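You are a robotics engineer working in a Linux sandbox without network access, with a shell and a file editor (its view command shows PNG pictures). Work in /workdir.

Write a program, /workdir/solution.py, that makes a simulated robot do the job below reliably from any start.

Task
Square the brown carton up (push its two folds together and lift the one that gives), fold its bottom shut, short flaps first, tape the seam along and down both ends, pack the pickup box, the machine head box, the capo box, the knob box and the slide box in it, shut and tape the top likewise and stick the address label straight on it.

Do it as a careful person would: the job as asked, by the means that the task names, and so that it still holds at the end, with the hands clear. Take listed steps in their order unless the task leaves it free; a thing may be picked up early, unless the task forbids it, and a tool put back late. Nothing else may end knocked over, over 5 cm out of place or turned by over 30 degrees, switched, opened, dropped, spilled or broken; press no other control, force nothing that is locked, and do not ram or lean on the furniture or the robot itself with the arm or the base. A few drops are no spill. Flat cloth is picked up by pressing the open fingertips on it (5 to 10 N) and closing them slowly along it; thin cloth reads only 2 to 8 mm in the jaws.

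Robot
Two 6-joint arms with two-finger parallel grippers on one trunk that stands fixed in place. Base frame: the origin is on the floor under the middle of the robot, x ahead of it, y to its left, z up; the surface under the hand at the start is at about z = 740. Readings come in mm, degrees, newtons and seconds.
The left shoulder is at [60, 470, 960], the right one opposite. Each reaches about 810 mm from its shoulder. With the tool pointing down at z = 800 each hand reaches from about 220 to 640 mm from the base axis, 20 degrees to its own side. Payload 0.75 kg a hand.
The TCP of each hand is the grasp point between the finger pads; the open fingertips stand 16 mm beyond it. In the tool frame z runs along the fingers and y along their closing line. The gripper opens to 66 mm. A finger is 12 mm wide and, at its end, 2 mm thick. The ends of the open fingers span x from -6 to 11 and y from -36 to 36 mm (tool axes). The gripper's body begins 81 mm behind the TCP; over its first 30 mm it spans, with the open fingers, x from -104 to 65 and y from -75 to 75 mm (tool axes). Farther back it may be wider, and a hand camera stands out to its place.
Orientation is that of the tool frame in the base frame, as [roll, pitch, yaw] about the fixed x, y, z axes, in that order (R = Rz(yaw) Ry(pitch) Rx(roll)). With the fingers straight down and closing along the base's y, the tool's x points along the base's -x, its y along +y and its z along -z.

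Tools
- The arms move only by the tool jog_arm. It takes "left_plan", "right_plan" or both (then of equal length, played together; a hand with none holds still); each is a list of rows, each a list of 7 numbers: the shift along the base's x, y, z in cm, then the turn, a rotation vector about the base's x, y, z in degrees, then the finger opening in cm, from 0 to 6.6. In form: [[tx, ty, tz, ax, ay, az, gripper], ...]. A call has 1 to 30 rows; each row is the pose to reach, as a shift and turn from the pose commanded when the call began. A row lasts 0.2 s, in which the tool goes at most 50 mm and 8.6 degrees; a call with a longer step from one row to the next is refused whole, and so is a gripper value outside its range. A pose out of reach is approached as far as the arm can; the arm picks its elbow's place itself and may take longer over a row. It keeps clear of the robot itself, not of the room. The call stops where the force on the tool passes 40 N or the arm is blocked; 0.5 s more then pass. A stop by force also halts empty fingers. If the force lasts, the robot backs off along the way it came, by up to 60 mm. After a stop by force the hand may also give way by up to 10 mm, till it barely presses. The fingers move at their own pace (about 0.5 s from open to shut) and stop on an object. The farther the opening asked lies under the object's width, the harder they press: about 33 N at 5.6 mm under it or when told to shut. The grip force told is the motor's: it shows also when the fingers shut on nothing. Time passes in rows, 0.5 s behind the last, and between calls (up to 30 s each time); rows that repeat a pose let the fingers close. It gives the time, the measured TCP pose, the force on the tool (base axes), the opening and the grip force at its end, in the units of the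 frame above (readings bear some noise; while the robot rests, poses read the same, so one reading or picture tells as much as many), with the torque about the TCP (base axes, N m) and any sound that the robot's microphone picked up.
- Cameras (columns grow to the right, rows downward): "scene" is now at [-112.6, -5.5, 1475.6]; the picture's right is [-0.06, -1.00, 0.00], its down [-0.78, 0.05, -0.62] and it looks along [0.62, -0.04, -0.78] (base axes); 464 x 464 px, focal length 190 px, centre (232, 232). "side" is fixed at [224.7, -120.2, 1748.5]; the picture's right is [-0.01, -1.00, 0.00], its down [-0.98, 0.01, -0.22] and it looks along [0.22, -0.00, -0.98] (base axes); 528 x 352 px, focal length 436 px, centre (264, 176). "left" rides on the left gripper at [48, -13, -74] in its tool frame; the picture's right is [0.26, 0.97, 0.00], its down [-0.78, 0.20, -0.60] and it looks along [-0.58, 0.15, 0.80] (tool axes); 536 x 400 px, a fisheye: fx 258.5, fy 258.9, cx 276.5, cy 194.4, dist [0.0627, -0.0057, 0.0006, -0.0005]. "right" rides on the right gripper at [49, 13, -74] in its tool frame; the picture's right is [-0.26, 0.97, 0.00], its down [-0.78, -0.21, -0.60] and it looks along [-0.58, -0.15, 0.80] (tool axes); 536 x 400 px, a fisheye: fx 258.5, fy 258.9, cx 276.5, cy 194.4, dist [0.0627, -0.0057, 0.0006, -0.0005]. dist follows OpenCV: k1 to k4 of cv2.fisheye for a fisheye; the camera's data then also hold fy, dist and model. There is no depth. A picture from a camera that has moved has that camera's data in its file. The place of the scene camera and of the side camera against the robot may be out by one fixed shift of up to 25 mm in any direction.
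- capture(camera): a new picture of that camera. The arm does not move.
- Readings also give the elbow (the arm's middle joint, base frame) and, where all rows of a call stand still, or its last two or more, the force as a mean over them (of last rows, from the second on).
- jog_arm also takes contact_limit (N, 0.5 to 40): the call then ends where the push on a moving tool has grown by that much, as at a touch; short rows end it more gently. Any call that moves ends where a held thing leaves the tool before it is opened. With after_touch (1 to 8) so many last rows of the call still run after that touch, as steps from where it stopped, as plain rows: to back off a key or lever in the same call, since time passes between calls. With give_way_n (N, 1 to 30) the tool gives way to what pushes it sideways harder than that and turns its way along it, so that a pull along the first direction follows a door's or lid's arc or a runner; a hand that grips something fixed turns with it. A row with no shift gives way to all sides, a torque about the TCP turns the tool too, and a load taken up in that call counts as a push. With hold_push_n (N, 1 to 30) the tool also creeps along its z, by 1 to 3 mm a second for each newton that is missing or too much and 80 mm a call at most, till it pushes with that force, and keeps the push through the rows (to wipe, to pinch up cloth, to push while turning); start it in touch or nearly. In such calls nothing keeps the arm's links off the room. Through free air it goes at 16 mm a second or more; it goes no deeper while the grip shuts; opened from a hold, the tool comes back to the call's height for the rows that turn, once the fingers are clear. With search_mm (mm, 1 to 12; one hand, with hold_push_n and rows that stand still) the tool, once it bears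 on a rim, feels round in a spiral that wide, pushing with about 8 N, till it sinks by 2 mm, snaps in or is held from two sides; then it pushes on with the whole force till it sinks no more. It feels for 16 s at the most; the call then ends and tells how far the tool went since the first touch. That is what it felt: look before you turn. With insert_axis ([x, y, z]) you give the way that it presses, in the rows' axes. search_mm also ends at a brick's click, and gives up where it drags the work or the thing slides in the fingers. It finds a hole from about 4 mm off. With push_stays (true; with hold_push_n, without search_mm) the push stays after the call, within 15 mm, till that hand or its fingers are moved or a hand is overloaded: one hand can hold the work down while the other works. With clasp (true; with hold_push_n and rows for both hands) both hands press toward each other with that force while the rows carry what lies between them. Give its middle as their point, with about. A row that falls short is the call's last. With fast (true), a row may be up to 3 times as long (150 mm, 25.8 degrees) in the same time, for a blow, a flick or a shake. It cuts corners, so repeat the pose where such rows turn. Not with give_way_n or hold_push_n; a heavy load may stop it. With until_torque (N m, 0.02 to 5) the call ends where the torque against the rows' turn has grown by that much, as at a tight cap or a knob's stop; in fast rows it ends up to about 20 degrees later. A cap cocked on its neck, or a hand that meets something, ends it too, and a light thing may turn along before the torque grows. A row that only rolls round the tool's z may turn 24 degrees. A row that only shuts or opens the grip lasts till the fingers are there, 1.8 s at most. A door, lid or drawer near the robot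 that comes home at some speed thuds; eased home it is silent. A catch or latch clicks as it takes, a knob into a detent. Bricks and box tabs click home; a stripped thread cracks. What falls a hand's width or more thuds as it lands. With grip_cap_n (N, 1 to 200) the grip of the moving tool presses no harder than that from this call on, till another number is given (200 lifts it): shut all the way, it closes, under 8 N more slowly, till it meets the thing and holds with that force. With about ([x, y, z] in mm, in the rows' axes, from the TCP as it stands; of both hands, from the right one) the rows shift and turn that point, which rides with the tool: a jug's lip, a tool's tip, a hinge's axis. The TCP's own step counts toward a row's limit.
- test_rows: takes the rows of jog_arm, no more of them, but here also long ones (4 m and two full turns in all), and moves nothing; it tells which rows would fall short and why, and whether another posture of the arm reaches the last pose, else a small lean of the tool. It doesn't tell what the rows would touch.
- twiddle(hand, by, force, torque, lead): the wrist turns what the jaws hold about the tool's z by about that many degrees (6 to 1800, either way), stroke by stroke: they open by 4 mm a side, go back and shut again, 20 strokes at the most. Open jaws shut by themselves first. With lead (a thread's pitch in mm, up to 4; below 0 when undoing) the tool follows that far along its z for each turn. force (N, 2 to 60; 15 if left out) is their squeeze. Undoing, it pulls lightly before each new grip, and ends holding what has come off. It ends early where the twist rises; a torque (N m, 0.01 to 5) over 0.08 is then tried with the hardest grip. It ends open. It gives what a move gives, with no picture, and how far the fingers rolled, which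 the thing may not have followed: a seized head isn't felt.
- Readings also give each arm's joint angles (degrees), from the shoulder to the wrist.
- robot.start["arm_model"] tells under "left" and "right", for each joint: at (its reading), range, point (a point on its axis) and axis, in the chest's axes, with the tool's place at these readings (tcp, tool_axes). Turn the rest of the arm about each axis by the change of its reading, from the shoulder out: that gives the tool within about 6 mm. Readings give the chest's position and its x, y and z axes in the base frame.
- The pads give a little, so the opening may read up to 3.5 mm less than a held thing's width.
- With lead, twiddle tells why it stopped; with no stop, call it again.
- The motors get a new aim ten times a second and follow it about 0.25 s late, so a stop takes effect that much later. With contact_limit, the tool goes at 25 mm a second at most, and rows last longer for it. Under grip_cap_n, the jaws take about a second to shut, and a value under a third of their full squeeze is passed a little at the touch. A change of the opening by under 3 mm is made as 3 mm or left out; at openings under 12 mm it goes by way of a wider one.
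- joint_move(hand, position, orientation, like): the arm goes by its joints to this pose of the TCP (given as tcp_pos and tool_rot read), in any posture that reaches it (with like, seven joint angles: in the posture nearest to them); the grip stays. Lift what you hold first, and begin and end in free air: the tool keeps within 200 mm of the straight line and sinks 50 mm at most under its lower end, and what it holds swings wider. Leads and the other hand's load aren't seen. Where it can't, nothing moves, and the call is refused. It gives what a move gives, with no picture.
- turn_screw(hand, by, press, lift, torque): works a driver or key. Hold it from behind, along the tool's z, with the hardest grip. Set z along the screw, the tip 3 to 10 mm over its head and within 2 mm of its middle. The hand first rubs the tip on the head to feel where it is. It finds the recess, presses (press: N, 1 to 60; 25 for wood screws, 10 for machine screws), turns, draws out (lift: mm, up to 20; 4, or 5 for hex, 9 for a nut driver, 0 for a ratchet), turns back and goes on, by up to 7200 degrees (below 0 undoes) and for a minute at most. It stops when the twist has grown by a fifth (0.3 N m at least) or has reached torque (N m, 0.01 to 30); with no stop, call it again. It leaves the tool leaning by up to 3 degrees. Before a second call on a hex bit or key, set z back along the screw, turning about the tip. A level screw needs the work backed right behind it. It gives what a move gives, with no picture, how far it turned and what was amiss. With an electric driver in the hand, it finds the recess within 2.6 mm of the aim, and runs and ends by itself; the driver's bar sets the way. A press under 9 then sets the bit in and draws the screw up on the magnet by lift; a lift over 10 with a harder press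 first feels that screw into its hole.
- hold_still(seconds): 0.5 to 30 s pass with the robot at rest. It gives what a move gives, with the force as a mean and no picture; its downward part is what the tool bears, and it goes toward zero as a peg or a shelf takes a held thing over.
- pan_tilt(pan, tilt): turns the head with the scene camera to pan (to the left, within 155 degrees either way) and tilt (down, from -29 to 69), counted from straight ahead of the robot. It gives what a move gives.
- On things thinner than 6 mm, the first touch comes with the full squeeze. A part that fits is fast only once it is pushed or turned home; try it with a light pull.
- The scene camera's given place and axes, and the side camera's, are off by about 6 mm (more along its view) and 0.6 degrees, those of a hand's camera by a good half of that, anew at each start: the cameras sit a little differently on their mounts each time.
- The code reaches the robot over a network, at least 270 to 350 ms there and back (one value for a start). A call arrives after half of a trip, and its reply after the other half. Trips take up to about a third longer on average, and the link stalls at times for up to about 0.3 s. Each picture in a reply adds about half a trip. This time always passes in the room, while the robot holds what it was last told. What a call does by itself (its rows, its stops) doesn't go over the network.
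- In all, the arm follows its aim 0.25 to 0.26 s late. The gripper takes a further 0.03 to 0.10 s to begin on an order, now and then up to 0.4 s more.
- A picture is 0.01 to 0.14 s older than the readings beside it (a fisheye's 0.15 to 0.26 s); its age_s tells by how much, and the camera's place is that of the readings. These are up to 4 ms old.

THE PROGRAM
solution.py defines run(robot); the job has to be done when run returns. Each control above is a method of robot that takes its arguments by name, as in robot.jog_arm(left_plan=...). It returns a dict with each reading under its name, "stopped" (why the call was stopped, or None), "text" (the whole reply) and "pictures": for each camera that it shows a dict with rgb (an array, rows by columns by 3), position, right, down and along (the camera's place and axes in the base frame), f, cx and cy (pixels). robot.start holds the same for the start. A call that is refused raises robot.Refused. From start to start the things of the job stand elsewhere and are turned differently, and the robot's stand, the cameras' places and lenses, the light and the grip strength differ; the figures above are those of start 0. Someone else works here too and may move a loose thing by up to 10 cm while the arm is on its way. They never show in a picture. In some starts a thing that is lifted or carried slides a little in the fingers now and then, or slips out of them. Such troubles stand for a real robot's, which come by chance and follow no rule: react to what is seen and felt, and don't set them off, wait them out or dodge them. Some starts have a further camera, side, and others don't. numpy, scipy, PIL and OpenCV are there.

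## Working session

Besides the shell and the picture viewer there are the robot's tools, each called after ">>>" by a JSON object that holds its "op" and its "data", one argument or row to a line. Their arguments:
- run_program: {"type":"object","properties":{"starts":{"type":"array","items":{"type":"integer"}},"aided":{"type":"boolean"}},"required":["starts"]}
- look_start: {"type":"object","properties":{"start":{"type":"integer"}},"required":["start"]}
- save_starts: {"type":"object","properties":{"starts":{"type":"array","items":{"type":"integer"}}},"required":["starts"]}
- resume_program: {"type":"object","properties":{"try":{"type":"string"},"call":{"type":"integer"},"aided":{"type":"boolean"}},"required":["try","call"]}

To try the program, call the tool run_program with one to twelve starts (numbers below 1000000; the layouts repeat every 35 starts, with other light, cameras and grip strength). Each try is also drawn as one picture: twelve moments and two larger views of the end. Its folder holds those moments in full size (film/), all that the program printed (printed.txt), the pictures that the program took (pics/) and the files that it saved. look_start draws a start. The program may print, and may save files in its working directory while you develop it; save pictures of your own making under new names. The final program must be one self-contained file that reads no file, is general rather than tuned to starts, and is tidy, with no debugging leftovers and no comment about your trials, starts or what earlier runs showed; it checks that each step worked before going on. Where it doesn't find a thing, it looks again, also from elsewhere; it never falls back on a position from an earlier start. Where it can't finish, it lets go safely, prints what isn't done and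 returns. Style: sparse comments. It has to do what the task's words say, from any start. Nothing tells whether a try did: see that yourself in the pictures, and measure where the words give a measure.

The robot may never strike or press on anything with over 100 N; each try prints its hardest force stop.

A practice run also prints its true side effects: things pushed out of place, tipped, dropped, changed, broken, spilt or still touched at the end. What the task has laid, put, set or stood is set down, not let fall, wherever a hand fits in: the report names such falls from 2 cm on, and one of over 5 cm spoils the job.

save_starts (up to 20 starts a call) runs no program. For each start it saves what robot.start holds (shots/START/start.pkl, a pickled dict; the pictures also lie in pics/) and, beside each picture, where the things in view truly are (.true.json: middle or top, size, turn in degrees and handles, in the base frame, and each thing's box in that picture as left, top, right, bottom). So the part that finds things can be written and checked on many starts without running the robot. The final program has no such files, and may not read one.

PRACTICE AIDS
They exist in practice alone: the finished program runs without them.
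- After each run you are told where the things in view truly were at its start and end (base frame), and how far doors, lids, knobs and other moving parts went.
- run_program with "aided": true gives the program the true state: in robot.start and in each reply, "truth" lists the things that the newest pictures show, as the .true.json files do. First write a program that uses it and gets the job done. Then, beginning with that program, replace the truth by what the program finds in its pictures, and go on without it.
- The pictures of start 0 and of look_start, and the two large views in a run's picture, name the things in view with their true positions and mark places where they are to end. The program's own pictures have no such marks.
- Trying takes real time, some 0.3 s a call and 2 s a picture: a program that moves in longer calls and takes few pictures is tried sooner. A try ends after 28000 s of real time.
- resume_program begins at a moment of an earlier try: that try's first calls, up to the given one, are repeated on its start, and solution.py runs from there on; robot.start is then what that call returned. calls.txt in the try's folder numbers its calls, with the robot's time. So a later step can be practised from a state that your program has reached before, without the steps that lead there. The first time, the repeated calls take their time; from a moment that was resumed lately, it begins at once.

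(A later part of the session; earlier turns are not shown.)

View /workdir/v/a.png

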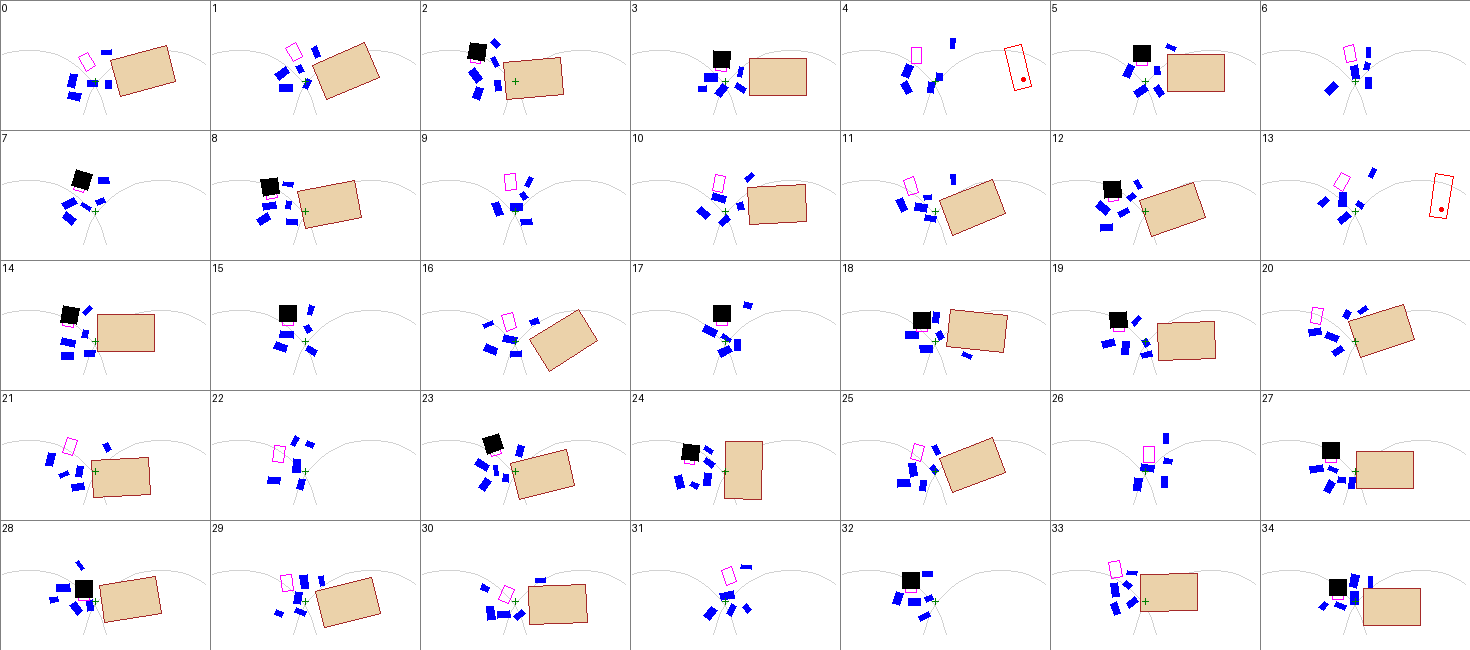

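```bash
cd /workdir/dev; ls -la; wc -l *.py; cat core.py
```

```text
total 296
drwxr-xr-x 2 agent agent  4096 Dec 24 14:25 .
drwxr-xr-x 9 agent agent  4096 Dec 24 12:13 ..
-rw-r--r-- 1 agent agent  5634 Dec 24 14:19 aid.py
-rw-r--r-- 1 agent agent   670 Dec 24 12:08 an1.py
-rw-r--r-- 1 agent agent   363 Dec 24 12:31 an2.py
-rw-r--r-- 1 agent agent  1249 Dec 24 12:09 an3.py
-rw-r--r-- 1 agent agent  1594 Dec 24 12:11 an4.py
-rw-r--r-- 1 agent agent  1069 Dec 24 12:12 an5.py
-rw-r--r-- 1 agent agent  1860 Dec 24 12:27 an6.py
-rw-r--r-- 1 agent agent   453 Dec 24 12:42 an7.py
-rw-r--r-- 1 agent agent  2522 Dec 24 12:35 an8.py
-rw-r--r-- 1 agent agent 26365 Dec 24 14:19 base.py
-rw-r--r-- 1 agent agent  1257 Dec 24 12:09 cam.py
-rw-r--r-- 1 agent agent   843 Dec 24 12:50 cart.py
-rw-r--r-- 1 agent agent   360 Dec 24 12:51 ck.py
-rw-r--r-- 1 agent agent  1745 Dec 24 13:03 clasp.py
-rw-r--r-- 1 agent agent 20731 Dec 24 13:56 core.py
-rw-r--r-- 1 agent agent  2847 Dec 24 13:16 dry.py
-rw-r--r-- 1 agent agent   762 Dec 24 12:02 e1.py
-rw-r--r-- 1 agent agent  1577 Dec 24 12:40 e10.py
-rw-r--r-- 1 agent agent  1494 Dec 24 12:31 e11.py
-rw-r--r-- 1 agent agent   856 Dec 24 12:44 e12.py
-rw-r--r-- 1 agent agent   726 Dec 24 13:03 e13.py
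-rw-r--r-- 1 agent agent  1698 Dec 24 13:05 e14.py
-rw-r--r-- 1 agent agent   740 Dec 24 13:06 e15.py
-rw-r--r-- 1 agent agent  1670 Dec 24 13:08 e16.py
-rw-r--r-- 1 agent agent  1774 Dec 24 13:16 e17.py
-rw-r--r-- 1 agent agent   866 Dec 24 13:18 e18.py
-rw-r--r-- 1 agent agent  1044 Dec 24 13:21 e19.py
-rw-r--r-- 1 agent agent   768 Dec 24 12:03 e2.py
-rw-r--r-- 1 agent agent   918 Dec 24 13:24 e20.py
-rw-r--r-- 1 agent agent  1774 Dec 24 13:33 e21.py
-rw-r--r-- 1 agent agent  1153 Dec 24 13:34 e22.py
-rw-r--r-- 1 agent agent  2089 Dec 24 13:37 e23.py
-rw-r--r-- 1 agent agent  2856 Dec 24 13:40 e24.py
-rw-r--r-- 1 agent agent  3382 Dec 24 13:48 e25.py
-rw-r--r-- 1 agent agent  1536 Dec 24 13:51 e26.py
-rw-r--r-- 1 agent agent  2313 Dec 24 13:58 e27.py
-rw-r--r-- 1 agent agent   771 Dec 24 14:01 e28.py
-rw-r--r-- 1 agent agent   675 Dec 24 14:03 e29.py
-rw-r--r-- 1 agent agent  2128 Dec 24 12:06 e3.py
-rw-r--r-- 1 agent agent   617 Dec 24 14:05 e30.py
-rw-r--r-- 1 agent agent  1109 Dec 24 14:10 e31.py
-rw-r--r-- 1 agent agent  1842 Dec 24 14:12 e32.py
-rw-r--r-- 1 agent agent  2152 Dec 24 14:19 e33.py
-rw-r--r-- 1 agent agent  1826 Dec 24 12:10 e4.py
-rw-r--r-- 1 agent agent  1223 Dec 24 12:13 e5.py
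-rw-r--r-- 1 agent agent  1189 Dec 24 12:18 e6.py
-rw-r--r-- 1 agent agent   541 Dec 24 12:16 e7.py
-rw-r--r-- 1 agent agent  1053 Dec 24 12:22 e8.py
-rw-r--r-- 1 agent agent  1124 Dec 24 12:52 e9.py
-rw-r--r-- 1 agent agent  3541 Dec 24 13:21 flap.py
-rw-r--r-- 1 agent agent  1188 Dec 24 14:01 gunlib.py
-rw-r--r-- 1 agent agent  1543 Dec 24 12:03 kin.py
-rw-r--r-- 1 agent agent  1887 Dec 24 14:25 lay.py
-rw-r--r-- 1 agent agent  2156 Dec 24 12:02 lib0.py
-rwxr-xr-x 1 agent agent   367 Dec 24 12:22 mk.sh
-rw-r--r-- 1 agent agent   795 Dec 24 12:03 mont.py
-rw-r--r-- 1 agent agent   944 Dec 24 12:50 ortho.py
-rwxr-xr-x 1 agent agent   133 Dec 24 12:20 p.sh
-rwxr-xr-x 1 agent agent   259 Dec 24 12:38 pics.sh
-rwxr-xr-x 1 agent agent   213 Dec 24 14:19 q.sh
   104 aid.py
    10 an1.py
     8 an2.py
    22 an3.py
    29 an4.py
    18 an5.py
    38 an6.py
    12 an7.py
    46 an8.py
   593 base.py
    24 cam.py
    15 cart.py
     8 ck.py
    22 clasp.py
   489 core.py
    48 dry.py
    13 e1.py
    29 e10.py
    28 e11.py
    13 e12.py
    14 e13.py
    31 e14.py
    15 e15.py
    28 e16.py
    27 e17.py
    13 e18.py
    20 e19.py
    16 e2.py
    11 e20.py
    37 e21.py
    24 e22.py
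    44 e23.py
    57 e24.py
    67 e25.py
    27 e26.py
    39 e27.py
    16 e28.py
    13 e29.py
    41 e3.py
    11 e30.py
    16 e31.py
    35 e32.py
    33 e33.py
    31 e4.py
    22 e5.py
    20 e6.py
    12 e7.py
    21 e8.py
    21 e9.py
    52 flap.py
    15 gunlib.py
    32 kin.py
    30 lay.py
    48 lib0.py
    18 mont.py
    17 ortho.py
  2543 total
import re
import time

import cv2
import numpy as np
from scipy import ndimage
from scipy.optimize import least_squares, minimize
from scipy.spatial.transform import Rotation


class Trouble(Exception):
    """A step failed in a way that the program can't mend."""


# ---------------------------------------------------------------- geometry

def V(*a):
    return np.array(a, float)


EX, EY, EZ = np.eye(3)
TABLE = 740.0


def unit(v):
    v = np.asarray(v, float)
    return v / np.linalg.norm(v)


def sind(a):
    return np.sin(np.radians(a))


def cosd(a):
    return np.cos(np.radians(a))


def wrap(a, period=360.0):
    return (a + period / 2) % period - period / 2


def heading(v):
    return np.degrees(np.arctan2(v[1], v[0]))


def Rx(a):
    c, s = cosd(a), sind(a)
    return np.array([[1, 0, 0], [0, c, -s], [0, s, c]])


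def Ry(a):
    c, s = cosd(a), sind(a)
    return np.array([[c, 0, s], [0, 1, 0], [-s, 0, c]])


def Rz(a):
    c, s = cosd(a), sind(a)
    return np.array([[c, -s, 0], [s, c, 0], [0, 0, 1]])


def turn(v):
    return cv2.Rodrigues(np.radians(np.asarray(v, float)))[0]


def turn_of(R):
    return Rotation.from_matrix(R).as_rotvec(degrees=True)


def axes(z, x=None, y=None):
    z = unit(z)
    x = unit(np.cross(y, z)) if x is None else unit(x - z * np.dot(x, z))
    return np.stack([x, np.cross(z, x), z], 1)


class Pose:
    def __init__(self, p=(0, 0, 0), R=np.eye(3)):
        self.p, self.R = np.array(p, float), np.array(R, float)

    def __matmul__(self, other):
        if isinstance(other, Pose):
            return Pose(self.p + self.R @ other.p, self.R @ other.R)
        return np.asarray(other, float) @ self.R.T + self.p

    def __add__(self, shift):
        return Pose(self.p + shift, self.R)

    def inv(self):
        return Pose(-self.R.T @ self.p, self.R.T)

    def toward(self, other, t):
        return Pose(self.p + (other.p - self.p) * t, turn(turn_of(other.R @ self.R.T) * t) @ self.R)

    def gap(self, other):
        return np.linalg.norm(other.p - self.p), np.linalg.norm(turn_of(other.R @ self.R.T))

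    def turned(self, by, about):
        R = turn(by)
        return Pose(about + R @ (self.p - about), R @ self.R)


def pointing(head, lean, roll=0.0):
    """Tool axes: fingers leaning from straight down toward a heading, rolled about themselves."""
    return Rz(head) @ Ry(180 - lean) @ Rz(roll)


# ---------------------------------------------------------------- arms

UPPER, FORE, HAND, CRANK = 305.85, 300.0, 199.8, 11.23
Q_LOW, Q_HIGH = V(-173, -102, 26, -172, -102, -171), V(173, 68, 175, 172, 123, 171)
SAG = V(0, 0.567, 0.245, 2.19, 1.02, 3.0)
STICTION = V(0.19, 0.45, 0.32, 0.15, 0.26, 0.3)
HAND_BALLS = np.array([[0, 0, -160, 42], [0, 0, -120, 42], [0, 50, -96, 34], [0, -50, -96, 34], [-83, 0, -125, 34],
                       [-45, 0, -110, 26], [52, 0, -76, 22], [0, 0, -55, 34], [0, 0, -22, 18], [2, 0, 6, 10]], float)


def clearance(a, b):
    return (np.linalg.norm(a[:, None, :3] - b[None, :, :3], axis=2) - a[:, None, 3] - b[None, :, 3]).min()


def dense(poses, step=25.0, swing=6.0):
    out = poses[:1]
    for a, b in zip(poses, poses[1:]):
        count = max(1, int(np.ceil(max(np.divide(a.gap(b), (step, swing))))))
        out += [a.toward(b, (i + 1) / count) for i in range(count)]
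    return out


class Room:
    """What the arms must keep off, as named blocks."""

    def __init__(self):
        self.blocks = {}
        self.put("table", Pose((500, 0, TABLE - 100)), (1400, 3000, 200))
        self.put("stand", Pose((-130, 0, 730)), (600, 1400, 200))
        self.put("mast", Pose((-130, 0, 1200)), (120, 120, 800))

    def put(self, name, pose, size):
        self.blocks[name] = (pose, np.array(size, float) / 2)

    def drop(self, name):
        self.blocks.pop(name, None)

    def gauge(self, ignore=()):
        kept = [block for name, block in self.blocks.items() if name not in ignore]
        p, R, half = (np.array(a) for a in zip(*((pose.p, pose.R, half) for pose, half in kept)))

        def gap(balls):
            d = np.abs((balls[None, :, :3] - p[:, None]) @ R) - half[:, None]
            return (np.linalg.norm(np.maximum(d, 0), axis=2) + np.minimum(d.max(2), 0) - balls[:, 3]).min()
        return gap


class Arm:
    def __init__(self, name, start):
        self.name = name
        self.side = 1.0 if name == "left" else -1.0
        self.shoulder = V(60, 470 * self.side, 960)
        self.offset, self.shift = np.zeros(6), np.zeros(3)
        self.way, self.trim = np.zeros(6), np.zeros(6)
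        self.load, self.cargo, self.astray = 0.0, np.zeros((0, 4)), False
        self.read(start)
        self.grip = 0.0 if start[name + '_grip_force'] > 5 else min(self.width, 66.0)
        self.q = self.q_now
        self.sent = self.fk(self.q + self.lead(self.q, self.way))

    def read(self, reply):
        self.q_now = np.array(reply[self.name + "_joint angles"], float)[[0, 1, 3, 4, 5, 6]]
        self.raw = Pose(reply[self.name + "_tcp_pos"],
                        Rotation.from_euler("xyz", reply[self.name + "_tool_rot"], degrees=True).as_matrix())
        self.force = np.array(reply[self.name + "_contact_force"], float)
        self.moment = np.array(reply[self.name + "_moment"], float)
        self.width = reply[self.name + "_gripper_width"]

    @property
    def now(self):
        return self.true(self.q_now) @ self.fk(self.q_now).inv() @ self.raw

    @property
    def aim(self):
        return self.true(self.q)

    def true(self, q):
        return self.fk(q + self.offset) + self.shift

    def chain(self, q):
        s = -self.side
        A = Rz(s * q[0])
        elbow = self.shoulder + A @ Ry(q[1] + CRANK) @ EZ * UPPER
        B = A @ Ry(q[1] + q[2] - 90)
        wrist = elbow + B[:, 0] * FORE
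        C = B @ Rx(s * q[3])
        D = C @ Ry(q[4]) @ Rx(s * q[5])
        spin = np.array([s * EZ, A[:, 1], A[:, 1], s * B[:, 0], C[:, 1], s * D[:, 0]])
        return Pose(wrist + D[:, 0] * HAND, D @ Ry(90)), elbow, wrist, spin

    def fk(self, q):
        return self.chain(q)[0]

    def balls(self, q):
        """The arm as balls: rows of x, y, z, radius."""
        tool, elbow, wrist, _ = self.chain(q + self.offset)
        t, hand = np.arange(1, 7)[:, None] / 6, np.vstack([HAND_BALLS, self.cargo])
        points = np.vstack([self.shoulder + (elbow - self.shoulder) * t, elbow + (wrist - elbow) * t,
                            tool @ hand[:, :3]])
        return np.column_stack([points + self.shift, np.r_[[48] * 6, [40] * 6, hand[:, 3]]])

    def postures(self, pose):
        raw = pose + -self.shift
        s = -self.side
        d = raw.p - raw.R[:, 2] * HAND - self.shoulder
        r, D = np.hypot(d[0], d[1]), np.linalg.norm(d)
        if D > UPPER + FORE - 1 or r < 60:
            return []
        a = np.degrees(np.arctan2(r, d[2]) - np.arccos((UPPER ** 2 + D * D - FORE ** 2) / (2 * UPPER * D)))
        f = np.degrees(np.arctan2(UPPER * cosd(a) - d[2], r - UPPER * sind(a)))
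        M = (Rz(heading(d)) @ Ry(f)).T @ raw.R @ Ry(-90)
        found = []
        for k in (1, -1):
            q = V(s * heading(d), a - CRANK, f + 90 - a + CRANK,
                  s * np.degrees(np.arctan2(k * M[1, 0], -k * M[2, 0])),
                  k * np.degrees(np.arccos(np.clip(M[0, 0], -1, 1))),
                  s * np.degrees(np.arctan2(k * M[0, 1], k * M[0, 2]))) - self.offset
            if np.all(q >= Q_LOW) and np.all(q <= Q_HIGH):
                found.append(q)
        return found

    def ik(self, pose, near):
        return min(self.postures(pose), key=lambda q: np.abs(q - near).max(), default=None)

    def lead(self, q, way):
        """What to add to the joint angles so that the soft, sticky joints come to rest at q."""
        tool, elbow, wrist, spin = self.chain(q)
        pivots = np.array([self.shoulder, self.shoulder, elbow, wrist, wrist, wrist])
        lever = lambda p: np.cross(spin, p - pivots)[:, 2] / 1000
        moment = (1 + self.load) * lever(tool.p) + 3.65 * lever(wrist) - 0.038 * np.cross(spin, tool.R[:, 0])[:, 2]
        moment[1] += 1.56 * lever(elbow)[1]
        sag = -moment * SAG
        return self.trim - sag + way * (STICTION + 0.56 * np.abs(sag))

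    def follow(self, poses, start=None):
        """Joint angles along poses, or None where the arm can't follow them in one posture."""
        q, path = self.q if start is None else start, []
        for pose in poses:
            nxt = self.ik(pose, q)
            if nxt is None or np.abs(nxt - q).max() > 45:
                return None
            path.append(nxt)
            q = nxt
        return path


class Rig:
    def __init__(self, robot):
        self.robot = robot
        self.left, self.right = Arm("left", robot.start), Arm("right", robot.start)
        self.arms = (self.left, self.right)
        self.reply = robot.start
        self.room = Room()
        self.dice = np.random.default_rng(0)

    def other(self, arm):
        return self.right if arm is self.left else self.left

    def take(self, reply):
        self.reply = reply
        for arm in self.arms:
            arm.read(reply)
        return reply

    def resync(self, arm):
        """After a stop, what the motors are told is known only roughly."""
        arm.q, arm.astray = arm.q_now, True
        arm.sent = arm.fk(arm.q + arm.lead(arm.q, arm.way))

    def anchor(self, arm):
        arm.trim = np.zeros(6)
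        pose = arm.fk(arm.q + arm.lead(arm.q, arm.way))
        try:
            self.take(self.robot.joint_move(
                hand=arm.name, position=pose.p.tolist(), like=np.insert(arm.q, 2, 0).tolist(),
                orientation=Rotation.from_matrix(pose.R).as_euler("xyz", degrees=True).tolist()))
            arm.sent, arm.astray = pose, False
        except self.robot.Refused:
            log('ANCHOR refused')

    def play(self, tracks, carrying=False, **options):
        """Run joint tracks {arm: [(q, grip)]} of one length. Tells why they stopped, if they did."""
        last, steps = {arm: (arm.q, arm.way, arm.sent, arm.grip) for arm in tracks}, []
        for goals in zip(*tracks.values()):
            step = {}
            for arm, (q, grip) in zip(tracks, goals):
                way = np.clip(last[arm][1] + (q - last[arm][0]) / 0.15, -1, 1)
                step[arm] = (q, way, arm.fk(q + arm.lead(q, way)), grip)
            parts = int(max(max(np.divide(last[arm][2].gap(step[arm][2]), (48, 8.3))) for arm in tracks)) + 1
            steps += [{arm: (q, way, last[arm][2].toward(pose, (i + 1) / parts), grip)
                       for arm, (q, way, pose, grip) in step.items()} for i in range(parts)]
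            last = step
        for first in range(0, len(steps), 30):
            batch = steps[first:first + 30]
            plans = {arm.name + "_plan": [[*((pose.p - arm.sent.p) / 10).tolist(),
                                           *turn_of(pose.R @ arm.sent.R.T).tolist(), float(grip) / 10]
                                          for _, _, pose, grip in (step[arm] for step in batch)] for arm in tracks}
            reply = self.take(self.robot.jog_arm(**plans, **options))
            stop = reply["stopped"]
            for arm in tracks:
                arm.q, arm.way, arm.sent, arm.grip = batch[-1][arm]
                if arm.name + " hand out of reach" in reply["text"]:
                    stop = stop or "out of reach"
            if stop:
                for arm in self.arms if "measured one" in stop and "force" in stop else tracks:
                    self.resync(arm)
                log('STOP', stop, [l for l in reply['text'].split('\n') if 'reach' in l])
                row = re.search(r"row (\d+).*left the tool", stop)
                if row and not carrying:
                    rest = steps[first + int(row.group(1)):] or steps[-1:]
                    return self.play({arm: [(step[arm][0], step[arm][3]) for step in rest] for arm in tracks}, **options)
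                return stop
        return None

    def move(self, ways, step=25.0, swing=6.0, **options):
        """Straight moves through way points: {arm: [pose or (pose, grip)]}, the lists of one length."""
        ways = {arm: way if isinstance(way, list) else [way] for arm, way in ways.items()}
        at = {arm: (arm.aim, arm.grip) for arm in ways}
        poses, grips = {arm: [] for arm in ways}, {arm: [] for arm in ways}
        for k in range(len(next(iter(ways.values())))):
            goal = {arm: way[k] if isinstance(way[k], tuple) else (way[k], at[arm][1]) for arm, way in ways.items()}
            count = max(1, *(int(np.ceil(max(np.divide(at[arm][0].gap(goal[arm][0]), (step, swing))) - 1e-6))
                             for arm in ways))
            for arm in ways:
                poses[arm] += [at[arm][0].toward(goal[arm][0], (i + 1) / count) for i in range(count)]
                grips[arm] += [goal[arm][1]] * count
            at = goal
        tracks = {}
        for arm in ways:
            path = arm.follow(poses[arm])
            if path is None:
                raise Trouble(f"the {arm.name} arm can't reach {np.round(poses[arm][-1].p)}")
            tracks[arm] = list(zip(path, grips[arm]))
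        return self.play(tracks, **options)

    def rate(self, arm, poses, ignore=(), beside=None):
        """The best way for an arm along poses: (cost, joint path). The cost is infinite where there is none."""
        poses, gap, best = dense(poses), self.room.gauge(ignore), (np.inf, None)
        for first in arm.postures(poses[0]):
            path = arm.follow(poses, first)
            if path is None:
                continue
            Q = np.array(path)
            balls = [arm.balls(q) for q in path[::2] + path[-1:]]
            free = min(gap(b) if beside is None else min(gap(b), clearance(b, beside) + 10) for b in balls)
            slack = min((Q - Q_LOW).min(), (Q_HIGH - Q).min())
            jerk = np.abs(np.diff(Q, axis=0)).max(initial=0)
            if free > -4 and slack > 4 and jerk < 25:
                cost = (max(0, 20 - free) + max(0, 15 - slack) + max(0, jerk - 10) + max(0, 20 - np.abs(Q[:, 4]).min()) / 2
                        + np.abs(first - arm.q).max() / 60)
                best = min(best, (cost, path), key=lambda b: b[0])
        return best

    def route(self, arm, goal, ignore=()):
        """Joint way points to a posture, clear of the room and the other arm."""
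        gap, beside = self.room.gauge(ignore), self.other(arm).balls(self.other(arm).q)

        def free(q):
            balls = arm.balls(q)
            return min(gap(balls), clearance(balls, beside), clearance(balls[12:], balls[:4]) + 20,
                       np.linalg.norm(balls[9:, :2] - arm.shoulder[:2], axis=1).min() - 100)

        def legs(a, b):
            # The rolls can't be steered while the wrist is nearly straight.
            if abs(a[3] - b[3]) < 6 or (a[4] * b[4] > 0 and min(abs(a[4]), abs(b[4])) > 18):
                return [[b]]
            bends = [np.copysign(max(abs(q[4]), 25), q[4]) for q in (a, b)] + [np.copysign(25, q[4]) for q in (a, b)]
            return [[np.r_[a[:4], bend, a[5]], np.r_[b[:4], bend, b[5]], b] for bend in bends]

        ends = [(q, free(q)) for q in (arm.q, goal)]

        def passable(a, b):
            for t in np.linspace(0, 1, int(np.abs((b - a) * V(1, 1, 1, 0.5, 0.5, 0.3)).max() / 2.5) + 2)[1:]:
                q = a + (b - a) * t
                need = min(20, *(room - 3 + np.abs(q - end).max() / 2 for end, room in ends))
                if np.any(q < Q_LOW) or np.any(q > Q_HIGH) or free(q) < need:
                    return False
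            return True

        def through(stops):
            way = [arm.q]
            for stop in stops:
                leg = next((leg for leg in legs(way[-1], stop) if all(map(passable, way[-1:] + leg, leg))), None)
                if leg is None:
                    return None
                way += leg
            return way[1:]

        raised = lambda q, by: q - V(0, by, 0, 0, 0, 0)
        tries = [[goal]] + [[raised(arm.q, a), raised(goal, b), goal]
                            for a, b in ((12, 12), (0, 25), (25, 0), (25, 25), (40, 40))]
        for k in range(300):
            if k >= len(tries):
                jolt = lambda: self.dice.normal(0, 1, 6) * V(20, 15, 20, 25, 30, 30)
                tries.append([raised(arm.q, 25) + jolt(), raised(goal, 25) + jolt(), goal])
            way = through(tries[k])
            if way:
                return way
        raise Trouble(f"the {arm.name} arm finds no free way")

    def travel(self, arm, goal, grip=None, ignore=(), **options):
        for _ in range(3):
            track, at, arm.trim = [], arm.q, np.zeros(6)
            for q in self.route(arm, goal, ignore):
                probe = [arm.fk(at + (q - at) * t) for t in np.linspace(0, 1, 13)]
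                steps = np.array([a.gap(b) for a, b in zip(probe, probe[1:])]).max(0) * 12
                count = int(np.ceil(max(steps[0] / 32, steps[1] / 6.5, np.abs(q - at).max() / 9)))
                track += [(at + (q - at) * (i + 1) / count, arm.grip if grip is None else grip) for i in range(count)]
                at = q
            stop = self.play({arm: track or [(goal, arm.grip if grip is None else grip)]}, **options)
            if np.abs(arm.q_now - goal).max() < 12 and not stop:
                if arm.astray:
                    self.anchor(arm)
                return
            log('TRAVEL MISS', arm.name, stop, arm.q_now, goal)
            arm.q = arm.q_now if np.abs(arm.q_now - arm.q).max() > 12 else arm.q
        raise Trouble(f"the {arm.name} arm doesn't get where it is sent")

    def begin(self, arm, options, grip=None, ignore=()):
        """Choose among lists of poses and go to the first pose of the best. Gives its number."""
        other = self.other(arm)
        rated = [self.rate(arm, poses, ignore, other.balls(other.q)) for poses in options]
        k = int(np.argmin([cost + 0.01 * i for i, (cost, _) in enumerate(rated)]))
        if rated[k][1] is None:
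            raise Trouble(f"the {arm.name} arm can't work at {np.round(options[0][-1].p)}")
        self.travel(arm, rated[k][1][0], grip)
        return k

    def settle(self, *arms, within=1.5, tries=3):
        """Take out what is left between the aim and the reading. For free air only."""
        for _ in range(tries):
            off = [arm for arm in arms if arm.now.gap(arm.aim)[0] > within or arm.now.gap(arm.aim)[1] > 1.0]
            if not off:
                return
            for arm in off:
                miss = arm.q - arm.q_now
                miss[np.abs(miss) < 0.07] = 0
                arm.trim = np.clip(arm.trim + 0.8 * miss, -4, 4)
                arm.way = np.where(miss == 0, arm.way, np.sign(miss))
            self.play({arm: [(arm.q, arm.grip)] for arm in off})

    def fingers(self, arm, grip, **options):
        arm.grip = grip
        self.take(self.robot.jog_arm(**{arm.name + "_plan": [[0, 0, 0, 0, 0, 0, grip / 10]]}, **options))
        return arm.width


# ---------------------------------------------------------------- cameras

class Camera:
    def __init__(self, picture):
        self.rgb = picture.get("rgb")
        u, _, vt = np.linalg.svd(np.stack([picture["right"], picture["down"], picture["along"]], 1))
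        self.pose = Pose(picture["position"], u @ vt)
        self.f, self.c = V(picture["f"], picture.get("fy", picture["f"])), V(picture["cx"], picture["cy"]) - 0.5
        self.k = np.array(picture["dist"], float) if picture.get("model") == "fisheye" else None

    def bulge(self, t):
        t2 = t * t
        return 1 + t2 * (self.k[0] + t2 * (self.k[1] + t2 * (self.k[2] + t2 * self.k[3])))

    def project(self, points):
        X = (np.asarray(points, float) - self.pose.p) @ self.pose.R
        if self.k is None:
            return X[..., :2] / np.maximum(X[..., 2:], 1e-3) * self.f + self.c
        r = np.maximum(np.hypot(X[..., 0], X[..., 1]), 1e-9)
        t = np.arctan2(r, X[..., 2])
        return X[..., :2] * (t * self.bulge(np.minimum(t, 1.6)) / r)[..., None] * self.f + self.c

    def rays(self, pixels):
        m = (np.asarray(pixels, float) - self.c) / self.f
        if self.k is None:
            X = np.concatenate([m, np.ones_like(m[..., :1])], -1)
        else:
            t = d = np.maximum(np.linalg.norm(m, axis=-1), 1e-9)
            for _ in range(8):
                t = d / self.bulge(t)
            X = np.concatenate([m * (np.sin(t) / d)[..., None], np.cos(t)[..., None]], -1)
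        X = X @ self.pose.R.T
        return X / np.linalg.norm(X, axis=-1, keepdims=True)

    def on_level(self, pixels, z):
        d = self.rays(pixels)
        return self.pose.p + d * ((z - self.pose.p[2]) / d[..., 2])[..., None]
```

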